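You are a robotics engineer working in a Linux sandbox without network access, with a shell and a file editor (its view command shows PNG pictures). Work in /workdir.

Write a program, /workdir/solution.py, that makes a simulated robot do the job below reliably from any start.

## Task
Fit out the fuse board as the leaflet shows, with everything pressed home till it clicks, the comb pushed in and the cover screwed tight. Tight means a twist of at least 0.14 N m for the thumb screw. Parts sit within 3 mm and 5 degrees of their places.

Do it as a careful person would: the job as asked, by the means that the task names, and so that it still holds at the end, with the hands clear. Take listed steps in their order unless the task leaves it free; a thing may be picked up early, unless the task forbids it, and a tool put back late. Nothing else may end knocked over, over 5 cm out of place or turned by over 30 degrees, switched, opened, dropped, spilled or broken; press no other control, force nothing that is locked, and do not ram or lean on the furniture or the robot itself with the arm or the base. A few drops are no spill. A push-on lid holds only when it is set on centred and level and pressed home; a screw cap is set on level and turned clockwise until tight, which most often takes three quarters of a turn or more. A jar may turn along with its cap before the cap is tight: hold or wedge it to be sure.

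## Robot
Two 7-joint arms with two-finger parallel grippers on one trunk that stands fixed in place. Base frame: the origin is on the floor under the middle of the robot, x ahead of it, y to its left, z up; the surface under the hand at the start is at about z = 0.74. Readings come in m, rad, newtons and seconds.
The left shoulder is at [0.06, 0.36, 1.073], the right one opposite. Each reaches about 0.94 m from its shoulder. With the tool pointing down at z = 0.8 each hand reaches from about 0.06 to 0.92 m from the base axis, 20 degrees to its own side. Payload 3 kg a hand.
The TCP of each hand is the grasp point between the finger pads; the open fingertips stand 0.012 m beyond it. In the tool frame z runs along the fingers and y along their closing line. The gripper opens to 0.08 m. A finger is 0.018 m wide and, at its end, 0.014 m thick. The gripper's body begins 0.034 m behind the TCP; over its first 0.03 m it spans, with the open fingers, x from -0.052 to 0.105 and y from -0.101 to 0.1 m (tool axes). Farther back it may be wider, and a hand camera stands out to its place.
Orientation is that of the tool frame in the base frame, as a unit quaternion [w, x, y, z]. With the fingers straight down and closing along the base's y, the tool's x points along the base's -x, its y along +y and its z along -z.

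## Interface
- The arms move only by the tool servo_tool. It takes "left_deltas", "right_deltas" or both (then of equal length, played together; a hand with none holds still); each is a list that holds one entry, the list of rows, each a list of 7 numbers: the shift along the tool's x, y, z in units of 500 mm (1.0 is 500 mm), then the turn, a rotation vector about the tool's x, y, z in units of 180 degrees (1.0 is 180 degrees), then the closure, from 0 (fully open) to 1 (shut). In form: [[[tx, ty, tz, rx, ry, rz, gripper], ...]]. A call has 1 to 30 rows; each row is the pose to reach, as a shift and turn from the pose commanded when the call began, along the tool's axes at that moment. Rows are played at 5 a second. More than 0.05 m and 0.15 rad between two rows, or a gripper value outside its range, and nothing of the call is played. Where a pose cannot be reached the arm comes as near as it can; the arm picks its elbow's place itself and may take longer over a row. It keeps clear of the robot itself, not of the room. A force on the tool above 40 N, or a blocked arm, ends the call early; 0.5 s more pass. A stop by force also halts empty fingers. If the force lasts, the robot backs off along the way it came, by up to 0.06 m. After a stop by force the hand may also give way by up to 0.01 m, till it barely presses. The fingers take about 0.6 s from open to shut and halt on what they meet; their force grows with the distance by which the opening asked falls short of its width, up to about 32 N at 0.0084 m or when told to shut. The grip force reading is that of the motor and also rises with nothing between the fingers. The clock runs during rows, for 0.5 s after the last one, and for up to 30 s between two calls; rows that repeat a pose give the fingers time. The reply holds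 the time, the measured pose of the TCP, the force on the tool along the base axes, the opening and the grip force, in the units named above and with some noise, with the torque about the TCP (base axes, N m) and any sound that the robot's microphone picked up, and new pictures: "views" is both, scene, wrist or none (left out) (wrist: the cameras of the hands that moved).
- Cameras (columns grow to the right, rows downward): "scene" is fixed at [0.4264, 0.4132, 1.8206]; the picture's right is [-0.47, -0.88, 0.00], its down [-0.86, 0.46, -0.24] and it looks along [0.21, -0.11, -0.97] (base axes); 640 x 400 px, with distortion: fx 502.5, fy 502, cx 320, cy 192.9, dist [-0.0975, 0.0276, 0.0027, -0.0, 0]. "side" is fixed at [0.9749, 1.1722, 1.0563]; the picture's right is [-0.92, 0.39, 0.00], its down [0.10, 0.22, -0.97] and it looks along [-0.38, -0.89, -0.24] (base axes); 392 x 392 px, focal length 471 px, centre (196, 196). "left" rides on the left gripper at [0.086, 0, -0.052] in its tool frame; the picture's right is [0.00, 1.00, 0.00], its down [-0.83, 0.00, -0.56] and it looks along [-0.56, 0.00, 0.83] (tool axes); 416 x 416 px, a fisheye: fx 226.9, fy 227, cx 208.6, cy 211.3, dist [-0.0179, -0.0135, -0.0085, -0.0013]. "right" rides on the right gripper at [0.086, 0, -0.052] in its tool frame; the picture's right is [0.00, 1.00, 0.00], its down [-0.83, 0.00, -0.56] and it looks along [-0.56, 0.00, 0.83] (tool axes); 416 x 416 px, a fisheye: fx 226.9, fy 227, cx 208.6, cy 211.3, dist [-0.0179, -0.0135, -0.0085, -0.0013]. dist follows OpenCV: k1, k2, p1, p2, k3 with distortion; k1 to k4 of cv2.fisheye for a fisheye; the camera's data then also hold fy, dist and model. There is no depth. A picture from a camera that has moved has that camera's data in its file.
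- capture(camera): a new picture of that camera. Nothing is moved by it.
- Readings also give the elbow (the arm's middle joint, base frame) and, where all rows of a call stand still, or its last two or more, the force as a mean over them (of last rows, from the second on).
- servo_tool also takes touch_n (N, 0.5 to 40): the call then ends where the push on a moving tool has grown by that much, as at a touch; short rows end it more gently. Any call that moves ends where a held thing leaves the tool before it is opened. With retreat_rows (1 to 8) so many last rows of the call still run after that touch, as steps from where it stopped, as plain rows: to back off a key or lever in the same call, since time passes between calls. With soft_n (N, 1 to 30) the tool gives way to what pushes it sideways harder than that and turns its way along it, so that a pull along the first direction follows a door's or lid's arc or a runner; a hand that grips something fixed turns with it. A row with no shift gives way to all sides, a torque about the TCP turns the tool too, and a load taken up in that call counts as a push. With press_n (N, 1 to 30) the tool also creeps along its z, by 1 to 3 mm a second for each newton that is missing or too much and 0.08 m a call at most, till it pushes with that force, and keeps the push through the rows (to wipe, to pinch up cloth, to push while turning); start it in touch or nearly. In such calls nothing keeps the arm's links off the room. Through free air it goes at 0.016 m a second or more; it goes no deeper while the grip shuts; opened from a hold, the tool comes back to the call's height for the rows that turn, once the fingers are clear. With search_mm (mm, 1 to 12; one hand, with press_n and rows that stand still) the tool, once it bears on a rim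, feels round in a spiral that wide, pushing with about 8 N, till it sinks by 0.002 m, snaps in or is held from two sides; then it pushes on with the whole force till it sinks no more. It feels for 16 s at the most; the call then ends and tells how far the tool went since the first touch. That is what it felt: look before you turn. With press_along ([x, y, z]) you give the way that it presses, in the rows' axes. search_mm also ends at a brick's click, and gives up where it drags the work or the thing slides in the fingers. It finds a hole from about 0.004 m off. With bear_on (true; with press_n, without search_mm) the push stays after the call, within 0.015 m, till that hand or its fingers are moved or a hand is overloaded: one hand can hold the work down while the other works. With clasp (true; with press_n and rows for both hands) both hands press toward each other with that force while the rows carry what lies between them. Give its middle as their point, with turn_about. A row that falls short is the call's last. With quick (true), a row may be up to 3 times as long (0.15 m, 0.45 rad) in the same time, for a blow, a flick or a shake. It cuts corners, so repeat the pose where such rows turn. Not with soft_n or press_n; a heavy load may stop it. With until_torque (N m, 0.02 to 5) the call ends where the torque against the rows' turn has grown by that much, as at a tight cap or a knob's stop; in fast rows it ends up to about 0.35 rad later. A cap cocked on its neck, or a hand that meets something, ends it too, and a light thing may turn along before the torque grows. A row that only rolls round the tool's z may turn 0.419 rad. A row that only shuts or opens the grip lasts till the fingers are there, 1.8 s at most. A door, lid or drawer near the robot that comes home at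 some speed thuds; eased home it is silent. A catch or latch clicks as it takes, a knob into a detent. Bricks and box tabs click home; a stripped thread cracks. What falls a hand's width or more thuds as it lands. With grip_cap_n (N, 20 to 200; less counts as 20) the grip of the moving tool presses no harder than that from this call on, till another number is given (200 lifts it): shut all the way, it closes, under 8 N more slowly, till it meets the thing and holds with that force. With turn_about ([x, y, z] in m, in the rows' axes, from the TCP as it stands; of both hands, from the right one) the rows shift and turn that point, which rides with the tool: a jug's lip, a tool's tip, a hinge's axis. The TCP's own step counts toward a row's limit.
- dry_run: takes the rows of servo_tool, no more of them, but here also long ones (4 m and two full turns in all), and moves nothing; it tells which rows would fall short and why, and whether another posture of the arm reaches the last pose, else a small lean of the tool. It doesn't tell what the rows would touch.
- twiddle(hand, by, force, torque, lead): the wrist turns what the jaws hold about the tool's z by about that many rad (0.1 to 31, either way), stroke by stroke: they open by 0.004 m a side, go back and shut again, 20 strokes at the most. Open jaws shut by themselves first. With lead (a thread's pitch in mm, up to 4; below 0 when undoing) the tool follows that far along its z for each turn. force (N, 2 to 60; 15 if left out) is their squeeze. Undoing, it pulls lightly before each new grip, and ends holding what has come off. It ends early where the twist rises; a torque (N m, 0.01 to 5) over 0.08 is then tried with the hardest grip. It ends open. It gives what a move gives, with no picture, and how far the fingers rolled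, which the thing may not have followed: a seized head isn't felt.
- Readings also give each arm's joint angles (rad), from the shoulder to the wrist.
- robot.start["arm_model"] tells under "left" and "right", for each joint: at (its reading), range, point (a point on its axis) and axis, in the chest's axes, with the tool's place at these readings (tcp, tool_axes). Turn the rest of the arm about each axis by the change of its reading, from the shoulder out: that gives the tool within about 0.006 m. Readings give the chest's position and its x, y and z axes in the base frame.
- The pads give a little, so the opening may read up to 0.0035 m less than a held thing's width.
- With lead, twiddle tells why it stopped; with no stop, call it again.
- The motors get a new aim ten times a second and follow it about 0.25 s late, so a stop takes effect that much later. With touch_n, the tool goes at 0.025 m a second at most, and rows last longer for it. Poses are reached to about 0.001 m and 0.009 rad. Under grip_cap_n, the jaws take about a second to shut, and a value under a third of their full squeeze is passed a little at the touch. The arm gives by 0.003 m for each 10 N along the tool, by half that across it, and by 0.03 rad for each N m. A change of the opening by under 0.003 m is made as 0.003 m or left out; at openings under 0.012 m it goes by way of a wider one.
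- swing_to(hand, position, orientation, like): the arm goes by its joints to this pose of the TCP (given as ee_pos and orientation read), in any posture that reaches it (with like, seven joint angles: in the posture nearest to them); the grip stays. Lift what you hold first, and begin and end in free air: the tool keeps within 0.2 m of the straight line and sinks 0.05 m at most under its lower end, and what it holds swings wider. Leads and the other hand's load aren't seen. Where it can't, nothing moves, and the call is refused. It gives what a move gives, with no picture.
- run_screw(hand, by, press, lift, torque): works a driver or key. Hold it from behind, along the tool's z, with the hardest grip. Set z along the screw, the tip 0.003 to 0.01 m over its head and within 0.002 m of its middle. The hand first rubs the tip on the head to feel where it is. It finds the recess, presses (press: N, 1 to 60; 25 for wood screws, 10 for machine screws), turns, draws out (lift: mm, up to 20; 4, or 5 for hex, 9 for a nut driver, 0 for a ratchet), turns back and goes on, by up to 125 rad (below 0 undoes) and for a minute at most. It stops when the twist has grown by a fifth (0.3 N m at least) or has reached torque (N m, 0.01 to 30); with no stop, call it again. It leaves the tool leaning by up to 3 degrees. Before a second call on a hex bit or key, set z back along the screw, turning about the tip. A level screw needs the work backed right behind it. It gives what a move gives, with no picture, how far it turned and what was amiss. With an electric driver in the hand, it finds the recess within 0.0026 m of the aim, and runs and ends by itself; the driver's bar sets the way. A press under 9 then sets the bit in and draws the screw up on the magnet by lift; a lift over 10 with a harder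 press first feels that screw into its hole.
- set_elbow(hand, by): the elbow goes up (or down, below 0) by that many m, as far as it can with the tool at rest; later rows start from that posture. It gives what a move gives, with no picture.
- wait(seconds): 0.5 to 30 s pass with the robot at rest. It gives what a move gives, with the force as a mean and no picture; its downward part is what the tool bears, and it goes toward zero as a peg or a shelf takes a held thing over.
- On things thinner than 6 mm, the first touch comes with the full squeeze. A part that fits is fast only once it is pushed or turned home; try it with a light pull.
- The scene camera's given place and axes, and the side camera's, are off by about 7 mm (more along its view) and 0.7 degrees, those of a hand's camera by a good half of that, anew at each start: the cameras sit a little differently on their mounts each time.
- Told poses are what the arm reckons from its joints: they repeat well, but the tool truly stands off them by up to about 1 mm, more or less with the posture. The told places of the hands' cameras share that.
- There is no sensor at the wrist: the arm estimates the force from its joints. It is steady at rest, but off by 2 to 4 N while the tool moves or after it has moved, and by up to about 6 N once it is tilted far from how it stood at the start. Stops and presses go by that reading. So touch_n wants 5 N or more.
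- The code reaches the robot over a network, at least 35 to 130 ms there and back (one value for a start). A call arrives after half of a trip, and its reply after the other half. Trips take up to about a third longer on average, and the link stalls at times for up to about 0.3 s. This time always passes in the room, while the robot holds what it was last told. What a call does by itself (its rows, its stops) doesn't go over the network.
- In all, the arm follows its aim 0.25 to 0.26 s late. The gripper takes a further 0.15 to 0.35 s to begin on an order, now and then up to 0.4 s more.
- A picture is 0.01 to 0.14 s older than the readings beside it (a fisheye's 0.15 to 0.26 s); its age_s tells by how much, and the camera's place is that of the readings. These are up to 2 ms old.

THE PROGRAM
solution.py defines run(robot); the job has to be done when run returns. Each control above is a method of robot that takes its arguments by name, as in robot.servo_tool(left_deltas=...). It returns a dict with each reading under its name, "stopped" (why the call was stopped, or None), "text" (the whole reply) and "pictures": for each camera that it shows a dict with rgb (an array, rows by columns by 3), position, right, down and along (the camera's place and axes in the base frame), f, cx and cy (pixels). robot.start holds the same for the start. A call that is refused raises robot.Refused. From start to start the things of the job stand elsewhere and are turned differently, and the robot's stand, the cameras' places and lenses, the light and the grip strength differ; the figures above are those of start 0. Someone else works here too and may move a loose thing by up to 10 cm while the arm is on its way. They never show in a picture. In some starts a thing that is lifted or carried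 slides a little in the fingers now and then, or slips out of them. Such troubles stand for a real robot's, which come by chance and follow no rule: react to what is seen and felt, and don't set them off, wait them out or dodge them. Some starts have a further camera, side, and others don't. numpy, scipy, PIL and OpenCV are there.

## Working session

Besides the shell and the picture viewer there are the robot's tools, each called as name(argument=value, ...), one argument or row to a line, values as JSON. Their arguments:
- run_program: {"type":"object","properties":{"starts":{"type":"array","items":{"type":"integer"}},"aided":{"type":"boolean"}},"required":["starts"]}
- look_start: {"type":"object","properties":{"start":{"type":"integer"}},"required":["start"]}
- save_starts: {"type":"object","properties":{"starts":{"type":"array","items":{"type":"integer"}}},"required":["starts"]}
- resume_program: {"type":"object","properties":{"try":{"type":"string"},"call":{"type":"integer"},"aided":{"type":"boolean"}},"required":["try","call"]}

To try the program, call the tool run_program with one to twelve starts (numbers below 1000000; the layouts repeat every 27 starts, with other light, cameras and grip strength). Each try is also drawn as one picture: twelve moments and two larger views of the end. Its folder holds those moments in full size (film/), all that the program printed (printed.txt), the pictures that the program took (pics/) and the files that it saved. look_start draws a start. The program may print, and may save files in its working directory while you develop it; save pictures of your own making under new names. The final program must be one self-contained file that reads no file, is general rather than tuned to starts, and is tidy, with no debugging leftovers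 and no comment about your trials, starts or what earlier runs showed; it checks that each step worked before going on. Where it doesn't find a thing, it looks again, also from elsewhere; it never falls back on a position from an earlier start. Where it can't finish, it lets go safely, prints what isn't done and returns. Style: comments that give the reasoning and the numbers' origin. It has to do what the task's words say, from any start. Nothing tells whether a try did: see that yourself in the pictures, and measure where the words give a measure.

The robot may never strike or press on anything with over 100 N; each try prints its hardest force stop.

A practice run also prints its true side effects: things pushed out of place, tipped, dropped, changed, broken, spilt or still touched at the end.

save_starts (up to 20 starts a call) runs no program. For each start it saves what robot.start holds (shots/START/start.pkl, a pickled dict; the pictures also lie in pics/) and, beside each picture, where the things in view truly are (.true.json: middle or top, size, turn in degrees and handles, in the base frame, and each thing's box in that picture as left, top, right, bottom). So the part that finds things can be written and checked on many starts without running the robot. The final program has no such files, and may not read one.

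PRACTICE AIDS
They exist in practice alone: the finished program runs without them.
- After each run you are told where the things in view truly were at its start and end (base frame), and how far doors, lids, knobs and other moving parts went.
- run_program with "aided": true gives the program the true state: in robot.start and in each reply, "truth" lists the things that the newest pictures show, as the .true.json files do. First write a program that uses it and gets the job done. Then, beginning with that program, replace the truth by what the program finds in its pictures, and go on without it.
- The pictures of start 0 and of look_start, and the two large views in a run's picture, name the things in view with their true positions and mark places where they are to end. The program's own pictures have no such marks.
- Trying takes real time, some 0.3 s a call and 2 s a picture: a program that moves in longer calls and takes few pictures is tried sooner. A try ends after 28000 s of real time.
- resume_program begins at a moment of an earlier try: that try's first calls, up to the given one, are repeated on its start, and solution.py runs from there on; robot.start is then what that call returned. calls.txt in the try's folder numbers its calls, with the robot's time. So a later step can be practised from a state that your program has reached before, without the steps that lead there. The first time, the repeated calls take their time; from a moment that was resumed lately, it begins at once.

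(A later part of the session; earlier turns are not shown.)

```bash
cd /workdir; cat src/65_kit.py src/60_arm.py src/30_parts.py
```

```text
# --------------------------------------------------------------------------------------
# The parts: where they go, and where they can be held.
# --------------------------------------------------------------------------------------

# Points all over a finger's pad, in the tool frame.
PAD = np.array([(x, 0, z) for x in np.linspace(-7.5, 7.5, 6) for z in np.linspace(-6.5, 10.5, 9)]) * MM
HALF_TURNS = [spin(), spin(z=np.pi), spin(y=np.pi), spin(x=np.pi)]


def shift_mm(x=0.0, y=0.0, z=0.0):
    return shift(x * MM, y * MM, z * MM)


def tipped(angle, edge):
    """Tips a part toward the box's front by this many degrees, about its foot's edge at this y."""
    return shift_mm(y=edge) @ spin(x=angle * DEG) @ shift_mm(y=-edge)


class Faces:
    """Two opposite faces of a part, across an axis: those of a block, given in millimetres."""

    def __init__(self, axis, *extents, turn=0.0, cost=0.0):
        self.low, self.high = np.transpose(extents) * MM
        self.frame, self.cost = spin(z=turn), cost
        self.closing = self.frame[:3, axis]
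        self.width = self.high[axis] - self.low[axis]
        middle, half = (self.low + self.high) / 2, (self.high - self.low) / 2
        # Places for the TCP: dense near the borders, where the depth of the grip is decided.
        outward = [np.r_[0, h / 3, h * 0.6, h + np.array([-8, -5, -2, 1, 3.5, 6.5]) * MM].clip(0) for h in half]
        offsets = [np.unique(np.round(np.r_[-d, d] / (0.5 * MM))) * 0.5 * MM for d in outward]
        offsets[axis] = [0]
        self.points = apply(self.frame, middle + np.array(list(itertools.product(*offsets))))

    def axes(self, ahead, side, lean):
        """The axes of a tool that closes on the faces and is leant from the direction nearest to `ahead`."""
        along, closing = unit(ahead - (ahead @ self.closing) * self.closing), side * self.closing
        return np.c_[np.cross(closing, along), closing, along] @ spin(y=lean)[:3, :3]

    def costs(self, axes, shape):
        """For a tool with these axes at each of the places: low if much of its pad is on the faces,
        and if its fingers stay clear of what stands out beyond them, like a flange."""
        pad = (self.points[:, None] + PAD @ axes.T) @ self.frame[:3, :3]
        contact = ((pad > self.low) & (pad < self.high)).all(2).mean(1)
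        beyond = abs((shape.points - self.points[0]) @ self.closing) - self.width / 2
        points = (shape.points[(beyond > 0.7 * MM) & (beyond < 30 * MM)] - self.points[:, None]) @ axes
        clearance = np.maximum(abs(points[..., 0]) - 9 * MM, points[..., 2] - 12 * MM).min(1, initial=1)
        costs = 3 * (1 - np.sqrt(contact)) + np.maximum(0, 3 * MM - clearance) / (2 * MM)
        return np.where((contact > 0.15) & (clearance > 0.8 * MM), costs, np.inf)


class Thing:
    loose = False  # whether it may be taken out of the way
    lies = FACES[:1]  # the ways in which it can lie on a flat top

    def __init__(self, name, shape):
        self.name, self.shape = name, shape
        self.pose = None  # in the base frame; None while it is not known
        self.guess = None  # while it is lost: the pose at which to look for it first
        self.not_at = []  # places where it was looked for in vain

    def middle(self):
        return apply(self.guess if self.pose is None else self.pose, self.shape.middle)

    def lose(self, why):
        """Forgets the pose, and gives the Setback to raise."""
        self.guess, self.pose, self.not_at = self.pose, None, []
        return Setback(f"the {self.name} {why}")


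class Part(Thing):
    """A thing to be fitted. `seat` is its place in the box; lengths here are in millimetres."""

    loose = True
    lies = FACES
    turns = HALF_TURNS[:1]  # about its middle, that leave it the same
    keyed = True  # whether its turn about the vertical matters
    clicks = True
    resting = 0, 0, 1.5  # from its seat, where it stays when it is put in but not yet pushed home
    leeway = 2.5, 2.5, 2.5  # around the way from there to the seat
    entries = [(0, spin())]  # cost and pose, counted from there, where it may be let go
    poise = 5  # that high above, it is still clear of all that it could catch on
    aside = 0  # it comes down that far to the right, clear of its neighbour
    rests = [(0, spin())]  # cost and turn of each way to set it down from which it can be fitted
    lendable = True  # whether there is room on it for both hands

    def __init__(self, name, kind, shape, box, seat, faces):
        super().__init__(name, shape)
        self.kind, self.box, self.seat, self.faces = kind, box, shift_mm(*seat), faces
        middle = shift(z=shape.middle[2])
        self.twins = [middle @ turn @ inverse(middle) for turn in self.turns]
        self.home = False
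        self.tried = []  # tool poses at which it could not be gripped or put down

    def place(self):
        """Where it rests in the box, in the base frame."""
        return self.box.pose @ self.seat @ shift_mm(*self.resting)

    def offset(self):
        """The part's pose in the frame of its seat, for the twin that fits best."""
        T = inverse(self.box.pose @ self.seat) @ self.pose
        return max((T @ twin for twin in self.twins), key=np.trace)

    def is_in_place(self):
        offset, half = self.offset(), np.array(self.resting) / 2
        straight = np.linalg.norm(turn_of(offset)[:3 if self.keyed else 2]) < 5 * DEG
        return straight and (abs(offset[:3, 3] / MM - half) < abs(half) + self.leeway).all()

    def failures(self, tool):
        """How often things went wrong with the tool at about this pose."""
        return sum(distance < self.shape.radius + 0.01 and angle < 15 * DEG
                   for distance, angle in (apart(T, tool) for T in self.tried))

    def join_box(self):
        """The part is home: from now on it is a piece of the box, and helps to measure it."""
        box = self.box
        box.shape = Shape(box.shape.solids + [shifted(s, self.seat[:3, 3]) for s in self.shape.solids], 4)
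        self.home, self.pose, self.guess = True, None, None


# `thumb` is how the fingertips press a part: the height, the tool's turn, and the opening.

class Bar(Part):
    turns = HALF_TURNS[:2]
    thumb = 22.5, 90, 36
    # Upright, the hand's body often meets the leaflet. A bar that is let go tipped by less
    # than 28 degrees falls back onto its foot.
    entries = [(angle / 7, tipped(angle, -6)) for angle in (0, 6, 11, 16, 20)]

    def __init__(self, name, colour, box, x):
        faces = [Faces(1, span(0, 85), span(0, 12), (0, 15)), Faces(2, span(0, 80), span(0, 8.2), (0, 22.5))]
        super().__init__(name, name, bar_shape(colour), box, (x, 66, 4), faces)


class Plate(Part):
    turns = HALF_TURNS
    clicks = False
    resting, leeway = (0, 0, 0), (2.5, 2.5, 12)
    thumb = 25.5, 90, 16
    poise = 28
    # Held by its ends, it goes in until the fingertips are just above the wall.
    entries = [(height / 20, shift_mm(z=height)) for height in (0.5, 8, 11, 14)]

    def __init__(self, name, box, x):
        faces = [Faces(axis, span(0, 64), span(0, 11), (0, 25.5)) for axis in range(3)]
        super().__init__(name, "plate", plate_shape(), box, (x, 93.5, 8.5), faces)


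class Breaker(Part):
    thumb = 49.3, 0, 51
    poise, aside = 7.5, 3

    def __init__(self, name, colour, box, first, ways=1):
        xs = span(0, ways * PITCH - 0.35)
        faces = [Faces(1, xs, span(0, 44.85), (49.3, 67.4)), Faces(0, xs, span(0, 82), (5.5, 49.3), cost=1),
                 Faces(0, xs, span(0, 44.85), (30, 67.4), cost=1)]
        faces += [Faces(2, xs, span(side * 31.7, 18.6), (0, 49.3), cost=1) for side in SIDES]
        seat = way(first + (ways - 1) / 2), 0, 5.8
        super().__init__(name, (colour, ways), breaker_shape(colour, ways), box, seat, faces)


class Comb(Part):
    turns = HALF_TURNS[::2]
    lies = FACES + [spin(x=-35 * DEG), spin(x=-145 * DEG)]  # the last two: on the tips of its pins
    clicks = False
    # It is laid on the ribs where a finger still fits between its spine and the breakers.
    resting = 0, -22.5, 0
    entries = [(angle / 10, shift_mm(z=0.3) @ tipped(angle, -10.1)) for angle in (5, 10, 15)]

    def __init__(self, box):
        faces = [Faces(axis, span(0, 123.5), (-10.1, -2.4), (0, 16)) for axis in (1, 2)]
        super().__init__("comb", "comb", comb_shape(), box, (way(7), -38.6, 25.4), faces)


class Cover(Part):
    lies = FACES[:1]
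    clicks = lendable = False
    resting, poise = (0, 0, 0), 33

    def __init__(self, box):
        faces = [Faces(0, span(side * 118.85, 11.7), span(0, 42), (31, 47)) for side in SIDES]
        super().__init__("cover", "cover", cover_shape(), box, (0, 0, 33.5), faces)


class Plug(Part):
    turns = HALF_TURNS[:2]
    thumb = 17, 0, 10
    resting, poise, aside = (0, 0, 1), 7, 3

    def __init__(self, name, box, number):
        xs = span(0, 17.1)
        faces = [Faces(1, xs, span(0, 44.5), (7, 17)), Faces(1, xs, span(0, 51.6), (0, 17), cost=1),
                 Faces(0, xs, span(0, 44.5), (0, 17), cost=0.5), Faces(2, xs, span(0, 44.5), (0, 17))]
        super().__init__(name, "plug", plug_shape(), box, (way(number), 0, 59.5), faces)


class Screw(Part):
    turns = [spin(z=k * np.pi / 3) for k in range(6)]
    lies = FACES[:2] + [spin(x=69 * DEG)]  # the last one: on its tip and the knob's rim
    keyed = clicks = lendable = False
    resting, poise = (0, 0, 4.2), 14  # on the start of its thread, which is six turns of 0.7 mm long
    # Let go at up to 45 degrees from there, it falls onto its side.
    rests = [(abs(angle - 69) / 25, spin(x=angle * DEG) @ turn) for turn in turns for angle in (45, 69, 112)]

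    def __init__(self, name, box, corner):
        faces = [Faces(0, span(0, 19.6), span(0, 14), (20, 31.2), turn=k * np.pi / 6) for k in range(6)]
        super().__init__(name, "screw", screw_shape(), box, (*corner, 49.4), faces)


def leaflet_order(box):
    """The parts in the order of the leaflet's ten steps."""
    singles = enumerate(("yellow", "blue", "grey", "grey", "red", "green"), 5)
    return [Bar("neutral bar", "blue", box, -52), Bar("earth bar", "green", box, 52),
            Plate("left entry plate", box, -50), Plate("right entry plate", box, 50),
            Breaker("main switch", "red", box, 1, 2), Breaker("residual current switch", "blue", box, 3, 2),
            *(Breaker(f"{colour} breaker {number}", colour, box, number) for number, colour in singles),
            Comb(box), Cover(box),
            *(Plug(f"blanking plug {number}", box, number) for number in (11, 12)),
            *(Screw(f"thumb screw {number}", box, corner) for number, corner in enumerate(CORNERS, 1))]


# --------------------------------------------------------------------------------------
# The arms.
# --------------------------------------------------------------------------------------

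DOWN = spin(y=np.pi)  # the tool with its fingers straight down and its camera toward -x
LET_GO = 2.5 * MM  # each finger's way when it lets go


class Setback(Exception):
    """A step did not go as planned. The job looks again and carries on from what it sees."""


class NoWay(Setback):
    """A pose cannot be reached, and the arm has not moved."""


class Arm:
    def __init__(self, robot, side):
        self.robot, self.side = robot, side
        model = robot.start["arm_model"][side]
        chest = pose(robot.start["chest position"], np.transpose(robot.start["chest axes"]))
        self.points = apply(chest, model["point"])
        self.axes = unit(np.array(model["axis"]) @ chest[:3, :3].T)
        self.zero = np.array(model["at"])
        self.limits = np.transpose(model["range"])
        self.zero_pose = chest @ pose(model["tcp"], np.transpose(model["tool_axes"]))
        self.closure = 0.0
        self.clicked = False  # a part has snapped in, and has not popped out again
        self.read(robot.start)

    def read(self, reply):
        def reading(name):
            return np.array(reply[f"{self.side}_{name}"])

        self.pose = pose(reading("ee_pos"), Rotation.from_quat(np.roll(reading("orientation"), -1)).as_matrix())
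        self.joints, self.opening, self.force = reading("joint angles"), float(reading("opening")), reading("force")
        for sound in re.findall("snap|pop", " ".join(re.findall("heard:.*", reply["text"]))):
            self.clicked = sound == "snap"
        return reply["stopped"]

    def forward(self, joints):
        """The tool's pose, and a point and the direction of each joint's axis."""
        T, points, axes = np.eye(4), [], []
        turns = Rotation.from_rotvec(self.axes * (joints - self.zero)[:, None]).as_matrix()
        for point, axis, turn in zip(self.points, self.axes, turns):
            points.append(apply(T, point))
            axes.append(T[:3, :3] @ axis)
            T = T @ pose(point - turn @ point, turn)
        return T @ self.zero_pose, np.array(points), np.array(axes)

    def posture(self, goal):
        """Joint angles for this pose with the elbow up, or None if a joint nears its limit."""
        reach = goal[:2, 3] - self.points[0, :2]
        bearing = np.arctan2(reach[1], reach[0])
        sense = self.axes[0, 2]
        upright = Rotation.align_vectors([-UP], [goal[:3, 2]])[0].as_matrix() @ goal[:3, :3]
        joints = np.array([sense * bearing, 0.3, 0, 2.0, 0, 0.85, sense * (bearing - heading(pose(turn=upright) @ DOWN))])
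        for _ in range(25):
            T, points, axes = self.forward(joints)
            error = np.r_[goal[:3, 3] - T[:3, 3], 0.3 * turn_of(goal @ inverse(T))]
            if abs(error).max() < 0.3 * MM:
                middle = self.limits[:, 6].mean()
                joints[6] = middle + wrap(joints[6] - middle)
                inside = (joints > self.limits[0] + 0.08) & (joints < self.limits[1] - 0.08)
                # Below 0.55 rad the elbow is nearly stretched, and the arm loses its reach.
                return joints if inside.all() and joints[3] > 0.55 else None
            rates = np.c_[np.cross(axes, T[:3, 3] - points), 0.3 * axes].T * (1, 1, 0.3, 1, 1, 1, 1)
            step = rates.T @ np.linalg.solve(rates @ rates.T + 1e-4 * np.eye(6), error) * (1, 1, 0.3, 1, 1, 1, 1)
            joints = joints + step / max(1, abs(step).max() / 0.4)
        return None

    def play(self, poses, **options):
        """Sends poses as rows, and returns why they stopped early, if they did.

        The rows count from the measured pose, which takes out any sag.
        """
        steps = [inverse(self.pose) @ T for T in poses]
        rows = [[*(D[:3, 3] / 0.5).tolist(), *(turn_of(D) / np.pi).tolist(), self.closure] for D in steps]
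        stopped = self.read(self.robot.servo_tool(**{f"{self.side}_deltas": [rows]}, **options))
        if stopped and "left the tool" in stopped:
            self.grip(0)  # gives the fingers the time to show that they are empty
            raise Setback("the part has slipped out of the fingers")
        return stopped

    def follow(self, poses, stride=0.04, **options):
        """Goes through the poses in straight lines, `stride` a row. Returns why it stopped early."""
        rows, last = [], self.pose
        for T in poses:
            turn = turn_of(T @ inverse(last))
            count = int(max(np.linalg.norm(T[:3, 3] - last[:3, 3]) / stride, np.linalg.norm(turn) / 0.13)) + 1
            for share in np.arange(1, count + 1) / count:
                rows.append(pose(last[:3, 3] + share * (T[:3, 3] - last[:3, 3]), (spin(*turn * share) @ last)[:3, :3]))
            last = T
        # The last pose is repeated so that the arm is at rest for readings and pictures. Calls
        # are kept to 20 rows: a row's turn, at most 0.13 rad each, cannot pass half a circle.
        rows.append(last)
        for first in range(0, len(rows), 20):
            stopped = self.play(rows[first:first + 20], **options)
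            if stopped:
                return stopped
        return None

    def move(self, *poses, stride=0.04, **options):
        """A move through free air, which has to arrive."""
        stopped = self.follow(poses, stride, **options)
        distance, angle = apart(self.pose, poses[-1])
        if stopped or distance > 6 * MM or angle > 4 * DEG:
            raise Setback(stopped or f"the {self.side} arm fell short")

    def set_opening(self, opening):
        """The fingers go to this opening during the next move."""
        self.closure = float(np.clip(1 - opening / 0.08, 0, 1))

    def grip(self, opening):
        self.set_opening(opening)
        self.play([self.pose] * 2)

    def seize(self, width):
        """Shuts the fingers. If they do not meet a thing of that width, they open again."""
        opening, self.clicked = self.opening, False
        self.grip(0)
        note("gripped", self.side, opening=self.opening * 1e3, width=width * 1e3, force=self.force)
        # The pads give by about a millimetre.
        if abs(self.opening + MM - width) > 3 * MM:
            self.grip(opening)
        return self.closure == 1

    def release(self):
        """Opens shut fingers just far enough to come free."""
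        if self.closure == 1:
            self.grip(self.opening + MM + 2 * LET_GO)

    def press(self, force):
        """Pushes down that hard, and gives way sideways so that the work is not dragged along."""
        self.play([self.pose] * 8, press_n=force, press_along=(-self.pose[2, :3]).tolist(), soft_n=2)
        self.ease()

    def feel_round(self, width):
        """Feels for the opening that a part bears beside, in a spiral of that many millimetres."""
        self.play([self.pose] * 2, press_n=8, press_along=(-self.pose[2, :3]).tolist(), search_mm=width)
        self.ease()

    def wipe(self, step):
        """Makes a slow, level step while bearing on something with 6 N."""
        self.play([shift(*share * step) @ self.pose for share in np.linspace(-0.3, 1, 24).clip(0)],
                  press_n=6, press_along=(-self.pose[2, :3]).tolist())

    def ease(self):
        """Takes back most of a push, so that the hand does not lunge. The arm gives 0.3 mm a newton."""
        self.play([shift(z=0.3 * MM * max(self.force[2] - 4, 0)) @ self.pose] * 2)

    def twiddle(self, by, torque, pitch):
        """Turns a knob. Returns how far, and whether it came to a stop at that torque."""
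        reply = self.robot.twiddle(hand=self.side, by=by, torque=torque, lead=pitch)
        stopped = self.read(reply)
        self.set_opening(self.opening)
        return reply["fingers rolled"], "rose to the torque" in (stopped or "")

    def route(self, goal):
        """Poses on the straight line to the goal, turned the way that the joints can follow."""
        joints = self.posture(goal)
        if joints is None:
            raise NoWay("a pose is out of reach")
        count = int(max(apart(self.pose, goal)[0] / 0.039, abs(joints - self.joints).max() / 0.11)) + 1
        return [pose(self.pose[:3, 3] + share * (goal[:3, 3] - self.pose[:3, 3]),
                     self.forward(self.joints + share * (joints - self.joints))[0][:3, :3])
                for share in np.arange(1, count) / count] + [goal]


# --------------------------------------------------------------------------------------
# The kit. Sizes are in millimetres and come from fitting these solids to close pictures.
# Each part's origin is the middle of its foot. The box has x along its rail, y to its back.
# --------------------------------------------------------------------------------------

PITCH = 17.8  # of the ways on the rail
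CORNERS = [(-118, 83), (118, -83), (118, 83), (-118, -83)]  # screw posts, crosswise
RACK_HOLES = (-63, -21, 21, 63)
SIDES = (-1, 1)


def way(number):
    return (number - 6.5) * PITCH


def box_shape():
    solids = [block((-130, 130), (-95, 95), (0, 4), "case"),
              block((-130, 130), (-95, -92), (0, 33.5), "case"),
              block((-130, 130), (92, 95), (0, 8.5), "case"),
              block((-22.3, 22.3), (92, 95), (0, 33.5), "case"),
              block((-107.4, 107.4), (-17.7, 17.7), (1, 11.3), "steel")]
    for side, colour in zip(SIDES, ("blue", "green")):
        solids += [block((side * 130, side * 127), (-95, 95), (0, 33.5), "case"),
                   block((side * 77.7, side * 130), (92, 95), (0, 33.5), "case"),
                   block((side * 107.4, side * 112), (-15, 15), (0.1, 23.2), "case")]
        for end in SIDES:
            x = side * 52
            solids += [block(span(x, 92.8), (66 + end * 10.1, 66 + end * 6), (1, 7), colour),
                       block((x + end * 46.4, x + end * 42.5), span(66, 20.2), (1, 7), colour)]
    for x, y in CORNERS:
        solids += [block(span(x, 16.4), span(y, 16.4), (0.1, 54), "case"),
                   disc(x, y, 7.1, (1, 62), "case"), disc(x, y, 3.2, inlay(62), "brass", 8)]
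    solids += [block(span(way(k), 9.8), span(0, 4.7), inlay(11.3), "black") for k in range(1, 13)]
    solids += [block(span(x, 4.2), (-78, -43.3), (1, 25.4), "case") for x in (-35.7, 53.4)]
    return Shape(solids, 4)


def breaker_shape(colour, ways):
    width = ways * PITCH - 0.35
    toggle = [(-14.6, 67.4), (0.8, 67.4), (-9.9, 75.3), (-16.7, 75.3)]
    solids = [block(span(0, width), (-41, 41), (5.5, 49.3), "white"),
              block(span(0, width), (-22.4, 22.4), (49.3, 67.4), "white"),
              prism(toggle, 0, *span(0, width - 4.5), colour),
              block(span(0, width - 2.3), (14.3, 20.2), inlay(67.4), colour)]
    for end in SIDES:
        solids.append(block(span(0, width), (end * 17.9, end * 41), (0, 5.5), "white"))
        for x in (np.arange(ways) - (ways - 1) / 2) * PITCH:
            solids += [disc(x, end * 32, 2.7, inlay(49.3), "grey", 8),
                       block(span(x, 9), (end * 40.5, end * 41.01), (24.6, 31.2), "grey")]
    return Shape(solids, 2.5, colour)


def bar_shape(colour):
    return Shape([block(span(0, 85), span(0, 12), (0, 15), colour),
                  block(span(0, 80.3), span(0, 8.2), (1, 22.5), "brass")], 2, colour)


def plate_shape():
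    return Shape([block(span(0, 55), span(0, 5), (0, 25.5), "black")]
                 + [block(span(0, 64), (s * 1.85, s * 5.5), (0, 25.5), "black") for s in SIDES], 2)


def comb_shape():
    return Shape([block(span(0, 123.5), (-10.1, -2.4), (0, 16), "orange")]
                 + [block(span(k * PITCH, 3.6), (-9, 9.5), (6.7, 9.3), "copper") for k in range(-3, 4)], 2)


def plug_shape():
    return Shape([block(span(0, 17.1), span(0, 44.5), (0, 17), "white"),
                  block(span(0, 17.1), span(0, 51.6), (5, 7), "white")], 1.5)


def cover_shape():
    solids = []
    for s in SIDES:
        solids += [block((-130, 130), (s * 22.6, s * 95), (28, 31), "white"),
                   block((s * 107.2, s * 130), (-95, 95), (28, 31), "white"),
                   block((s * 127, s * 130), (-95, 95), (0, 31), "white"),
                   block((-130, 130), (s * 92, s * 95), (0, 31), "white"),
                   block((s * 113, s * 124.7), (-21, 21), (31, 47), "white")]
    solids += [disc(x, y, 2.6, inlay(31), "black", 8) for x, y in CORNERS]
    return Shape(solids + [block(span(0, 213.6), (35.3, 52.5), inlay(31), "black")], 4, "black")


def screw_shape():
    return Shape([disc(0, 0, 2, (0, 21), "steel", 8), disc(0, 0, 9.8, (20, 31.2), "black", 16)], 1.5)


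def rack_shape(screws=()):
    """The block that the screws stand in. It is nearly the bench's colour: their knobs show it."""
    knobs = [disc(x, 0, 9.8, (25.2, 36.4), "black") for x in screws]
    return Shape([block(span(0, 164), span(0, 44), (0, 20.6), "block")] + knobs, mark="black" if knobs else None)


def leaflet_shape():
    """A board of 424 x 300 mm that leans back by 28 degrees, with the room for its prop."""
    back, top = 300 * np.sin(28 * DEG), 300 * np.cos(28 * DEG)
    return Shape([prism([(0, 0), (4, 0), (back + 4, top), (back, top + 2)], 0, -212, 212, "white")], 8)


@functools.lru_cache(maxsize=None)
def hand_shape(opening, with_camera=True):
    """The gripper in its tool frame: the task's figures, and the other camera's view of it."""
    solids = [block((-32, 32), (-102, 102), (-126, -34), "white"),
              block((-53, -30), (-18, 18), (-86, -40), "black"),
              block((30, 106), (-18, 18), (-96, -44), "black") if with_camera else
              block((30, 70), (-18, 18), (-96, -60), "black"),
              disc(0, 0, 48, (-260, -100), "white")]
    half = opening / 2
    for side in SIDES:
        finger = [(half, -36), (half + 26.5, -36), (half + 26.5, -20), (half + 14.5, 12), (half, 12)]
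        outline = [(side * y, z) for y, z in finger][::side]
        solids.append(prism(outline, 0, -9.2, 9.2, "black"))
    return Shape(solids, 3)
```

```bash
cd /workdir; tail -n 22 src/75_plan.py; head -n 52 src/70_scene.py; cat dev/dbg.py; cat dev/ev.sh dev/lg.sh
```

```text
    around = part.middle() + np.concatenate([ways * (shape.radius + gap) for gap in (-0.01, 0.01, 0.03)])

    def cost(step):
        """The mean height of the things around its new place, and what it would have to climb on its way."""
        headroom = others.headroom(shape, T[:3, :3], T[:3, 3] + np.linspace(0, step, 8))
        overhang = max(0, shape.radius - scene.bench.margin(part.middle() + step))
        # A little chance is mixed in, so that a drag that did nothing is not just repeated.
        return (others.at(around + step).mean() + 2 * (min(headroom[0], 0) - headroom.min()) + 2 * overhang
                + scene.chance.uniform(0, 4 * MM))

    top = apply(T, shape.skin[0])
    top = top[top[:, 2] - BENCH > own.at(top) - 2.5 * MM][:80]
    for step in sorted([*(20 * MM * ways), *(40 * MM * ways)], key=cost):
        for lean, yaw in itertools.product(LEANS[:5], range(0, 360, 30)):
            axes = (spin(z=yaw * DEG) @ DOWN @ spin(y=lean))[:3, :3]
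            places = top - own.headroom(hand, axes, top)[:, None] * UP
            room = np.min([others.headroom(hand, axes, places + share * step) for share in (0, 0.5, 1)], 0)
            if room.max() > 3 * MM:
                tool = pose(min(places[room > 3 * MM], key=lambda p: np.linalg.norm((p - part.middle())[:2])), axes)
                if reach_cost(scene, tool) + reach_cost(scene, shift(*step) @ tool) < np.inf:
                    return tool, step
    raise part.lose("is out of the hand's reach where it seems to be")


# --------------------------------------------------------------------------------------
# What is known about the bench, and how the left hand gets about in it and looks at it.
# --------------------------------------------------------------------------------------

FULL = BENCH + 82 * MM  # the top of the full box; of the things as they are laid out, only the leaflet is higher
OVER_LEAFLET = BENCH + 0.33
# Merits: a thing in plain view has 1.2 to 1.6 at its true pose, one in shade or before its own
# colour 0.7 and more. On its wrong side it may reach 1.3, and at a wrong place 0.5.
SURE, LIKELY, FOUND = 1.4, 1.15, 0.6
GRIPPED = (0.01, 0.0003, 0.01, 0.01, 0.2, 0.01)  # a held part can only slide and turn between the pads
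LENT = (0.01, 0.002, 0.01, 0.015, 0.2, 0.015)  # seen from the other arm, the errors of both add to that
LEVELS = 20  # voxels of 4 mm, up to the top of the full box


class Scene:
    def __init__(self, robot):
        self.robot = robot
        self.arm, self.helper = Arm(robot, "left"), Arm(robot, "right")
        self.camera = Camera(robot.start["pictures"]["left"])
        self.box, self.leaflet = Thing("box", box_shape()), Thing("leaflet", leaflet_shape())
        self.rack = Thing("rack", rack_shape())
        self.parts = leaflet_order(self.box)
        self.bench = None
        self.reserved = []  # (shape, pose) of the hand where it needs room, which is to be kept free
        self.held = None  # the part in the hand
        self.in_hand = None  # and its pose in the tool frame
        self.lent = self.in_helper = None  # the same for the right hand
        self.chance = np.random.default_rng(0)  # so that a second look comes from other sides

    def known(self, *without):
        return [t for t in (self.box, self.leaflet, self.rack, *self.parts)
                if t.pose is not None and t not in (self.held, self.lent, *without)]

    def solids(self, *without):
        return [(t.shape, t.pose) for t in self.known(*without)]

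    def missing(self):
        return [p for p in self.parts if p.pose is None and not p.home]

    # Getting about

    def body(self, tool):
        """The hand, and what it holds, as (shape, pose)."""
        hand = hand_shape(round(self.arm.opening / MM)), tool
        return [hand] + ([(self.held.shape, tool @ self.in_hand)] if self.held else [])

    def cruise(self):
        """A height that clears all but the leaflet. A part that has fallen may lie on top of the others."""
        tops = [apply(T, shape.corners)[:, 2].max() for shape, T in self.solids(self.leaflet)]
        return max([FULL] + tops + [FULL + p.shape.radius for p in self.missing() if p.guess is not None]) + 13 * MM

# ---- development only
import pickle, time, traceback, base64, zlib, builtins
np.set_printoptions(precision=1, suppress=True, linewidth=220)
class Dbg: robot=None; truth=[]; n=0; k=0; clock=0; log=None; t0=time.time(); snaps=True; part=''
def mm(T): return np.r_[T[:3,3]*1e3, turn_of(T)/DEG].round(1)
def out(line,show=False):
    if Dbg.log is None: Dbg.log=open('log.txt','w')
    Dbg.log.write(line+'\n'); Dbg.log.flush()
    if show: builtins.print(line)
def print(*a): Dbg.sb=getattr(Dbg,'sb',0)+1; out(f'#{Dbg.n} !! '+' '.join(map(str,a)).replace('Setback: the ','').replace('Setback: ','')[:900],a[0]=='END')
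def note(*a,show=False,save=None,**k):
    out(f'#{Dbg.n} '+' '.join(map(str,a))+' '+' '.join(f'{n}={round(float(v),2) if isinstance(v,(float,np.floating)) else v}' for n,v in k.items()),show)
    if save: save_state(save,str(sum(p.home for p in save.parts)))
def snap(views,shape,T,others=(),count=1,k=2):
    for view in views[-count:]:
        im=cv2.resize(view.rgb[...,::-1].astype(np.uint8),None,fx=k,fy=k,interpolation=cv2.INTER_CUBIC)
        e=Edges(view,shape,T,others)
        if len(e.points):
            o,w,_=e.measure(T,2)
            for p,oo,ww in zip(view.camera.pixels(apply(inverse(view.pose)@T,e.points)),o,w):
                cv2.circle(im,tuple(int(x) for x in ((p+.5)*k-.5)*8),5,(0,255,0) if ww>.2 and abs(oo)<1 else (255,0,255),-1,cv2.LINE_AA,3)
        Dbg.k+=1; cv2.imwrite(f'fit_{Dbg.n:04d}_{Dbg.k:03d}.jpg',im[::-1,::-1],[cv2.IMWRITE_JPEG_QUALITY,85])
def keep(job,views,point):
    st=state_of(job); st['views']=[dict(rgb=v.rgb.astype(np.uint8),told=v.told,tool=v.body[0][1],opening=job.arm.opening) for v in views]; st['point']=point; st['truth']=Dbg.truth
    pickle.dump(st,open(f'review_{Dbg.n:04d}.pkl','wb'))
class Spy:
    def __init__(s,robot): s.r=robot; s.start=robot.start; s.Refused=robot.Refused; Dbg.truth=robot.start.get('truth',[])
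    def __getattr__(s,name):
        f=getattr(s.r,name)
        def call(**k):
            r=f(**k); Dbg.n+=1
            if r.get('pictures') and 'truth' in r: Dbg.truth=r['truth']
            if 'clock' in r:
                Dbg.clock=r['clock']
                side='right' if 'right_deltas' in k or k.get('hand')=='right' else 'left'
                extra=[l[:150] for l in r['text'].split('\n') if l and not l.startswith(('left_','right_','chest','left j','right j','clock'))]
                extra=[l.replace('the force on the tool changed by as much as was asked','TOUCH')[:(36 if 'changed by' in l else 110)].replace('stopped in row','row').replace('(left hand)','') for l in extra]
                out(f"   {Dbg.n} {name[:5]} {side[0]} t{r['clock']:.0f} {' '.join(f'{a}={b}' for a,b in k.items() if 'deltas' not in a and a not in ('press_along','hand','soft_n'))} p{np.array(r[side+'_ee_pos'])*1e3} f{np.array(r.get(side+'_mean force',r[side+'_force']))} o{r[side+'_opening']*1e3:.1f} {extra or ''}")
            return r
        return call
def state_of(job):
    return dict(start={k:v for k,v in job.robot.start.items() if k in ('arm_model','chest position','chest axes')},pic={k:v for k,v in job.robot.start['pictures']['left'].items() if k in ('f','fy','cx','cy','dist')},n=Dbg.n,err=job.camera.error,gain=job.camera.gain,bench=None if job.bench is None else dict(job.bench.__dict__),
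      things=[(t.pose,t.guess,getattr(t,'home',None)) for t in (job.box,job.leaflet,job.rack,*job.parts)],closure=job.arm.closure,held=job.parts.index(job.held) if job.held else None,in_hand=job.in_hand,lent=job.parts.index(job.lent) if job.lent else None,in_helper=job.in_helper)
def save_state(job,name):
    pickle.dump(state_of(job),open(f'state_{name}.pkl','wb')); note('STATE',name,real=time.time()-Dbg.t0)
def load_state(job,st):
    Dbg.n=st['n']; job.camera.error=st['err']; job.camera.gain=st['gain']; job.arm.closure=st['closure']
    job.bench=Bench.__new__(Bench); job.bench.__dict__.update(st['bench'])
    for t,(T,l,h) in zip((job.box,job.leaflet,job.rack,*job.parts),st['things']):
        t.pose,t.guess=T,(l if np.ndim(l)!=1 else shift(*(l-t.shape.middle)))
        if h: t.join_box()
    if st['held'] is not None: job.held,job.in_hand=job.parts[st['held']],st['in_hand']
def make_job(robot):
    spy=Spy(robot); st=pickle.loads(zlib.decompress(base64.b64decode(STATE))) if STATE else None
    if st: spy.start={**robot.start,**st['start'],'pictures':{'left':{**st['pic'],'rgb':np.zeros((416,416,3))}}}
    job=Job(spy)
    if st: load_state(job,st)
    return job
def run(robot):
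    job=make_job(robot)
    try:
        setup(job); job.work(); job.stand_clear()
    except KeyboardInterrupt: print('END','cut OK',f'real {time.time()-Dbg.t0:.0f} setbacks',getattr(Dbg,'sb',0)); return
    except Exception: print(traceback.format_exc()[-900:].replace('\n',' | '))
    left=[p.name for p in job.parts if not p.home]
    print('END', left[:1], f'real {time.time()-Dbg.t0:.0f} setbacks',getattr(Dbg,'sb',0))
#!/bin/bash
# ev.sh run from to : events only
W=400 dev/lg.sh $1 $2 $3 | grep -v -E "measure|review |STATE|found [a-z]+ |^#[0-9]+ hold |HOME|gripped|pressed clicked=True|lowered proud=-?[01]\." | python3 -c "
import sys,re
for l in sys.stdin:
    l=l.strip()
    if ' seek ' in l:
        f=re.findall(r'\((-?[\d.]+), \[([^\]]*)\]',l); b=max(f,key=lambda x:float(x[0])) if f else ('','')
        l=l.split('found=')[0]+' '.join(x[0] for x in f)+' ['+b[1]+']'
    l=re.sub(r'(\d)\.\d\b(?=[ ,\]])',r'\1',l) if 'seek' not in l else re.sub(r'(\d\d)\.\d\b',r'\1',l)
    l=re.sub(r'(\d)\. ',r'\1 ',l).replace(' ,',',').replace(', ',' ').replace('blanking ','').replace('breaker','brk').replace('hold=','').replace(' None)',')')
    print(l[:${W:-120}])
"
#!/bin/bash
# lg.sh run from to [all]
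d=$(ls -d runs/$1* | head -1)
awk -v a=$2 -v b=$3 -v all=$4 '{n=$1; sub("#","",n); if (n+0>=a && n+0<=b && (all!="" || substr($0,1,1)=="#")) print}' $d/log.txt | sed -E 's/np\.float(64|32)\(([^)]*)\)/\2/g; s/array\(//g; s/ +/ /g; s/\[ /[/g; s/-?0\.([] ,])/0\1/g; s/merit=/m/; s/edges=/e/; s/moved=//' | cut -c1-${W:-170}
```

```bash
cd /workdir; cat src/20_shapes.py; cat dev/off.py dev/p1.py
```

```text
# --------------------------------------------------------------------------------------
# Shapes: unions of painted convex solids, given in millimetres.
# --------------------------------------------------------------------------------------

# Median RGB of each material in the hand camera's pictures, once the bench's wood is scaled
# to its value here, and the spread of its warmth, greenness and brightness (see `tint`).
PAINTS = {
    "wood": ((120, 103, 80), (0.07, 0.025, 0.35)),
    "white": ((180, 181, 174), (0.05, 0.020, 0.33)),
    "case": ((103, 105, 106), (0.04, 0.020, 0.33)),
    "steel": ((89, 91, 90), (0.04, 0.020, 0.25)),
    "grey": ((71, 73, 75), (0.05, 0.020, 0.20)),
    "black": ((33, 33, 32), (0.09, 0.030, 0.28)),
    "blue": ((38, 67, 128), (0.35, 0.070, 0.30)),
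    "green": ((44, 99, 59), (0.18, 0.180, 0.30)),
    "red": ((137, 40, 41), (0.25, 0.140, 0.28)),
    "yellow": ((171, 128, 26), (0.45, 0.180, 0.28)),
    "orange": ((182, 85, 28), (0.30, 0.100, 0.30)),
    "copper": ((96, 55, 31), (0.20, 0.050, 0.35)),
    "brass": ((94, 81, 56), (0.28, 0.090, 0.33)),
    "block": ((118, 86, 58), (0.08, 0.030, 0.30)),
}
PAINT = {name: i for i, name in enumerate(PAINTS)}
RGB, SPREAD = (np.array(column, np.float32) for column in zip(*PAINTS.values()))
LOG_RGB = np.log(RGB + 10)
NOTHING = -1


def prism(outline, axis, low, high, paint, sharp=True):
    """A convex counter-clockwise outline drawn out along an axis (0, 1 or 2).

    The outline is in the two axes that follow that axis. Without `sharp`, the outline stands
    for a round one, whose lengthwise edges only count where they form the silhouette.
    """
    a = np.asarray(outline, float) * MM
    b = np.roll(a, -1, 0)
    order = np.argsort([(axis + 1) % 3, (axis + 2) % 3, axis])

    def lift(flat, level):
        return np.c_[flat, np.full(len(flat), level)][:, order]

    side = unit(np.c_[b[:, 1] - a[:, 1], a[:, 0] - b[:, 0]])
    normals = np.r_[lift(side, 0), [-np.eye(3)[axis], np.eye(3)[axis]]]
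    offsets = np.r_[(side * a).sum(1), -low * MM, high * MM]
    starts = np.r_[lift(a, low * MM), lift(a, high * MM), lift(a, low * MM)]
    ends = np.r_[lift(b, low * MM), lift(b, high * MM), lift(a, high * MM)]
    if not sharp:
        starts, ends = starts[:-len(a)], ends[:-len(a)]
    return normals, offsets, starts, ends, PAINT[paint]


def block(xs, ys, zs, paint):
    (x0, x1), (y0, y1) = sorted(xs), sorted(ys)
    return prism([(x0, y0), (x1, y0), (x1, y1), (x0, y1)], 2, zs[0], zs[1], paint)


def disc(x, y, radius, zs, paint, sides=12):
    turns = (np.arange(sides) + 0.5) * 2 * np.pi / sides
    outline = (x, y) + radius / np.cos(np.pi / sides) * np.c_[np.cos(turns), np.sin(turns)]
    return prism(outline, 2, zs[0], zs[1], paint, sharp=False)


def shifted(solid, step):
    normals, offsets, starts, ends, paint = solid
    return normals, offsets + normals @ step, starts + step, ends + step, paint


def span(middle, width):
    return middle - width / 2, middle + width / 2


def inlay(level):
    """Heights of a thin solid that only repaints the face at this level."""
    return level - 0.5, level + 0.01


class Shape:
    """Convex solids with points along the edges of their union. Later solids repaint.

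    `mark` is the paint that tells the shape from others of the same form.
    """

    def __init__(self, solids, step=3.0, mark=None):
        self.solids, self.mark = solids, PAINT.get(mark)
        self.paints = np.array([s[4] for s in solids])
        # Solids with equally many faces are worked on together.
        sizes = np.array([len(s[1]) for s in solids])
        self.groups = [(members, *(np.array([solids[i][k] for i in members], np.float32) for k in (0, 1)))
                       for members in (np.flatnonzero(sizes == size) for size in np.unique(sizes))]
        starts = np.concatenate([s[2] for s in solids])
        ends = np.concatenate([s[3] for s in solids])
        self.corners = starts
        self.low, self.high = starts.min(0), starts.max(0)
        self.middle = (self.low + self.high) / 2
        self.radius = np.linalg.norm(self.high - self.middle)

        lengths = np.linalg.norm(ends - starts, axis=1)
        counts = np.where(lengths < 0.8 * MM, 0, np.maximum(1, lengths // (step * MM))).astype(int)
        edge = np.repeat(np.arange(len(counts)), counts)
        share = np.concatenate([(np.arange(n) + 0.5) / n for n in counts if n])
        points = starts[edge] + (ends - starts)[edge] * share[:, None]
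        along = unit(ends - starts)[edge]
        # A true edge has air beside it, and either a crease or a change of paint.
        u = unit(np.cross(along, (0.31, 0.57, 0.76)))
        v = np.cross(along, u)
        ring = np.array([self.paint_at(points + 0.15 * MM * (np.cos(t) * u + np.sin(t) * v))
                         for t in np.arange(12) * np.pi / 6])
        air = (ring == NOTHING).sum(0)
        mixed = ring.max(0) != np.where(ring == NOTHING, 99, ring).min(0)
        keep = np.flatnonzero((air > 0) & ((abs(air - 6) > 1) | mixed))
        self.points, self.along = points[keep], along[keep]

    def skin(self):
        """Points all over the outside, their paints, and the sides from which they show."""
        found = []
        step = np.clip(self.radius / 25, 1 * MM, 4 * MM)
        for axis, side in itertools.product(range(3), (-1, 1)):
            ranges = [np.arange(a + step / 2, b, step) for a, b in zip(self.low, self.high)]
            ranges[axis] = self.middle[axis:axis + 1]
            facing = side * np.eye(3)[axis]
            eye = self.middle + 5 * facing
            rays = unit(np.stack(np.meshgrid(*ranges), -1).reshape(-1, 3) - eye)
            depth, paint = self.cast(eye, rays)
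            hit = paint != NOTHING
            found.append((eye + rays[hit] * depth[hit, None], paint[hit], np.tile(facing, (hit.sum(), 1))))
        order = np.random.default_rng(0).permutation(sum(len(f[0]) for f in found))
        return [np.concatenate(column)[order] for column in zip(*found)]

    def distances(self, points):
        """A lower bound of each point's distance from each solid; below zero inside it."""
        points = np.ascontiguousarray(points.T, np.float32)
        result = np.empty((len(self.solids), points.shape[1]), np.float32)
        for members, normals, offsets in self.groups:
            result[members] = (normals @ points - offsets[..., None]).max(1)
        return result

    def paint_at(self, points):
        """The paint at each point (in the shape's frame), NOTHING in the air."""
        inside = self.distances(points)[::-1] <= 0
        return np.where(inside.any(0), self.paints[::-1][inside.argmax(0)], NOTHING)

    def cast(self, origin, rays):
        """Depth and paint of the first solid that each ray meets (in the shape's frame)."""
        rays = np.ascontiguousarray(rays.T, np.float32)
        nearness, paints = np.zeros(rays.shape[1], np.float32), np.full(rays.shape[1], NOTHING)
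        for normals, offsets, _, _, paint in self.solids:
            # In terms of 1 / depth, a ray is inside a solid from the last face that looks at
            # the origin to the first one that does not.
            room = offsets - normals @ origin + 1e-9
            slopes = np.float32(normals / room[:, None]) @ rays
            enter, leave = slopes[room < 0].min(0, initial=1e4), slopes[room > 0].max(0, initial=0)
            wins = np.flatnonzero(enter > np.maximum(leave, nearness))
            nearness[wins], paints[wins] = enter[wins], paint
        return np.where(nearness > 0, 1 / (nearness + 1e-9), np.inf), paints


def cast(things, origin, rays):
    """Depth, paint and index of the nearest of several (shape, pose) along each ray."""
    depth = np.full(len(rays), np.inf)
    paint = np.full(len(rays), NOTHING)
    owner = np.full(len(rays), -1)
    for i, (shape, T) in enumerate(things):
        to_middle = apply(T, shape.middle) - origin
        tangent = to_middle @ to_middle - shape.radius ** 2
        near = np.flatnonzero(rays @ to_middle > (np.sqrt(tangent) if tangent > 0 else -np.inf))
        if len(near):
            d, p = shape.cast(apply(inverse(T), origin), rays[near] @ T[:3, :3])
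            wins = d < depth[near]
            near = near[wins]
            depth[near], paint[near], owner[near] = d[wins], p[wins], i
    return depth, paint, owner


class Relief:
    """The heights of several (shape, pose) over the bench, each grown sideways by a gap.

    The hand comes down and goes up along the vertical, so this map tells where it has room.
    """

    STEP = 0.5 * MM
    LOW, SIZE = np.array([-0.2, -0.7]), 4000  # two metres square, well past the arm's reach

    def __init__(self, things, gap):
        self.heights = np.zeros((self.SIZE, self.SIZE), np.float32)
        slabs = [slab for shape, T in things for solid in shape.solids for slab in self.slabs(solid, T)]
        for top, points in sorted(slabs, key=lambda slab: slab[0]):
            outline = cv2.convexHull(np.rint((points[:, :2] - self.LOW) / self.STEP).astype(np.int32))
            cv2.fillConvexPoly(self.heights, outline, top - BENCH)
            cv2.polylines(self.heights, [outline], True, top - BENCH, round(2 * gap / self.STEP))

    @staticmethod
    def slabs(solid, T):
        """(height, corners) of a solid: in one piece if its top is level, else in steps of 2 mm."""
        a, b = apply(T, solid[2]), apply(T, solid[3])
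        if (solid[0] @ T[2, :3]).max() > 0.999:
            yield a[:, 2].max(), a
            return
        for level in np.arange(a[:, 2].min(), a[:, 2].max(), 2 * MM):
            share = np.clip((level - a[:, 2:]) / (b[:, 2:] - a[:, 2:] + 1e-12), 0, 1)
            points = np.r_[a, a + share * (b - a)]
            yield min(level + 2 * MM, a[:, 2].max()), points[points[:, 2] > level - 1e-6]

    def cells(self, offsets):
        return np.rint(offsets[:, :2] / self.STEP).astype(np.int32) @ (1, self.SIZE)

    def at(self, places):
        return self.heights.take(self.cells(places[:, :2] - self.LOW), mode="clip")

    def headroom(self, shape, axes, places):
        """For a shape with these axes at each of the places: how far it is above the relief."""
        points, _, facing = shape.skin
        points = np.r_[points[facing @ axes[2] < -0.1], shape.points, shape.corners] @ axes.T
        below = self.heights.take(self.cells(places[:, :2] - self.LOW)[:, None] + self.cells(points), mode="clip")
        return (np.float32(points[:, 2]) - below).min(1) + places[:, 2] - BENCH
# offline helpers
import sys,glob,json,pickle,time
for _f in sorted(glob.glob('/workdir/src/[1-8]*.py')): exec(compile(open(_f).read(),_f,'exec'))
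STATE=''
exec(open('/workdir/dev/dbg.py').read())
import builtins; print=builtins.print
def out(line,show=False):
    if VERBOSE: builtins.print(line)
VERBOSE=False
def snap(*a,**k): pass
def keep(*a): pass
sys.path.insert(0,'/workdir/dev')
from mont import mont
STARTS=[0,1,2,3,4,5,8,11,13,16,17,21]
class Fake:
    Refused=KeyError
    def __init__(s,n=0): s.start=pickle.load(open(f'/workdir/shots/{n}/start.pkl','rb'))
def job_from(path):
    st=pickle.load(open(path,'rb')); r=Fake(); r.start={**r.start,**st['start'],'pictures':{'left':{**st['pic'],'rgb':np.zeros((416,416,3))}}}
    job=Job(r); load_state(job,st)
    V=[View(job.camera,dict(rgb=v['rgb'],position=v['told'][:3,3],right=v['told'][:3,0],down=v['told'][:3,1],along=v['told'][:3,2]),[(hand_shape(round(v['opening']/MM),False),v['tool'])]) for v in st.get('views',[])]
    return job,V,st
def draw(view,things,others=(),k=2):
    im=cv2.resize(view.rgb[...,::-1].astype(np.uint8),None,fx=k,fy=k,interpolation=cv2.INTER_CUBIC)
    for i,(s,T) in enumerate(things):
        e=Edges(view,s,T,things[:i]+things[i+1:]+list(others))
        if not len(e.points): continue
        o,w,_=e.measure(T,2)
        for p,oo,ww in zip(view.camera.pixels(apply(inverse(view.pose)@T,e.points)),o,w):
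            cv2.circle(im,tuple(int(x) for x in ((p+.5)*k-.5)*8),5,(0,255,0) if ww>.2 and abs(oo)<1 else (255,0,255),-1,cv2.LINE_AA,3)
    return im[::-1,::-1].copy()
def pic_views(d,cam,first=0,last=9999,opening=80):
    """views from a run's pics folder"""
    V=[]
    for f in sorted(glob.glob(f'{d}/pics/*_left.json'),key=lambda x:int(x.split('/')[-1].split('_')[0])):
        n=int(f.split('/')[-1].split('_')[0])
        if not first<=n<=last: continue
        j=json.load(open(f)); j['rgb']=cv2.imread(f[:-5]+'.png')[...,::-1]
        told=pose(j['position'],np.transpose([j['right'],j['down'],j['along']]))
        seat=pose((0.086,0,-0.052),np.transpose([[0,1,0],[-0.829,0,-0.559],[-0.559,0,0.829]]))
        v=View(cam,j,[(hand_shape(opening,False),told@inverse(seat))]); v.n=n; V.append(v)
    return V
# offline planner over the saved layouts
exec(open('dev/off.py').read())
def layout(s):
    job=Job(Fake()); e,g,Ts=pickle.load(open(f'/tmp/found{s}.pkl','rb'))
    job.box.pose,job.leaflet.pose,cv,job.rack.pose=Ts[:4]; P=job.parts
    idx={4:4,5:5,6:6,7:7,8:10,9:11,10:8,11:9,0:12,1:13,12:14,2:15,3:16,14:17,15:18}
    for k,i in idx.items(): P[k].pose=Ts[i]
    P[13].pose=cv
    for p,x in zip(P[16:],RACK_HOLES): p.pose=job.rack.pose@shift(x*MM,0,6*MM)
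    b=Bench.__new__(Bench); b.low=job.box.pose[:2,3]-b.STEP*b.SIZE/2
    cells=np.indices((b.SIZE,)*2).reshape(2,-1).T*b.STEP+b.low; b.points=np.c_[cells,np.full(len(cells),BENCH)]
    b.frame=job.box.pose@shift(0,-0.03); b.halves=np.array([0.55,0.36]); b.room=b.margin(b.points); job.bench=b
    return job
if __name__=='__main__':
  for s in [int(a) for a in sys.argv[1:]]:
    job=layout(s); o=f'start {s}: room {job.turning_room(job.box.pose)*1e3:.0f} '
    for p in job.parts:
        t0=time.time()
        if isinstance(p,Screw) and job.turning_room(job.box.pose)<8*MM:
            box=job.box; others = Relief(job.solids(box), 3 * MM)
            steps = sorted((shift_mm(x, y) for x, y in itertools.product(range(-150, 151, 5), repeat=2)), key=lambda T: np.linalg.norm(T[:2, 3]))
            step = next((T for T in steps if job.turning_room(T @ box.pose) > 18 * MM and others.headroom(box.shape, box.pose[:3, :3], (T @ box.pose)[None, :3, 3])[0] > -MM), None)
            o+=f'[slide {None if step is None else mm(step)[:2]} {time.time()-t0:.0f}s] '
            if step is not None: box.pose=step@box.pose
        t0=time.time()
        h=job.easiest([p]+[q for q in job.known(p) if q.loose and q.kind==p.kind]); dt=time.time()-t0
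        if h.width:
            job.held,job.in_hand,job.arm.opening=p,inverse(h.grasp),h.width-MM
            T=job.best_target(seats(p))[1]; job.held=None; job.arm.opening=0.08
            lean=round(np.arccos(min(1,-h.grasp[2,2]))/DEG)
            tip=None if T is None else round(np.arccos(min(1,abs(T[2,2])))/DEG)
            if h.blocker or dt>4 or h.cost>3 or lean or tip!=0: o+=f"[{p.name[:5]}{p.name[-2:]} c{h.cost:.1f} {(h.grasp[:3,3]*1e3).round().astype(int)} l{lean} tip{tip} w{round(h.width*1e3)} B{h.blocker and h.blocker.name} {dt:.0f}s] "
        else: o+=f'[{p.name} NONE {dt:.0f}s] '
        p.join_box()
    print(o,flush=True)
```

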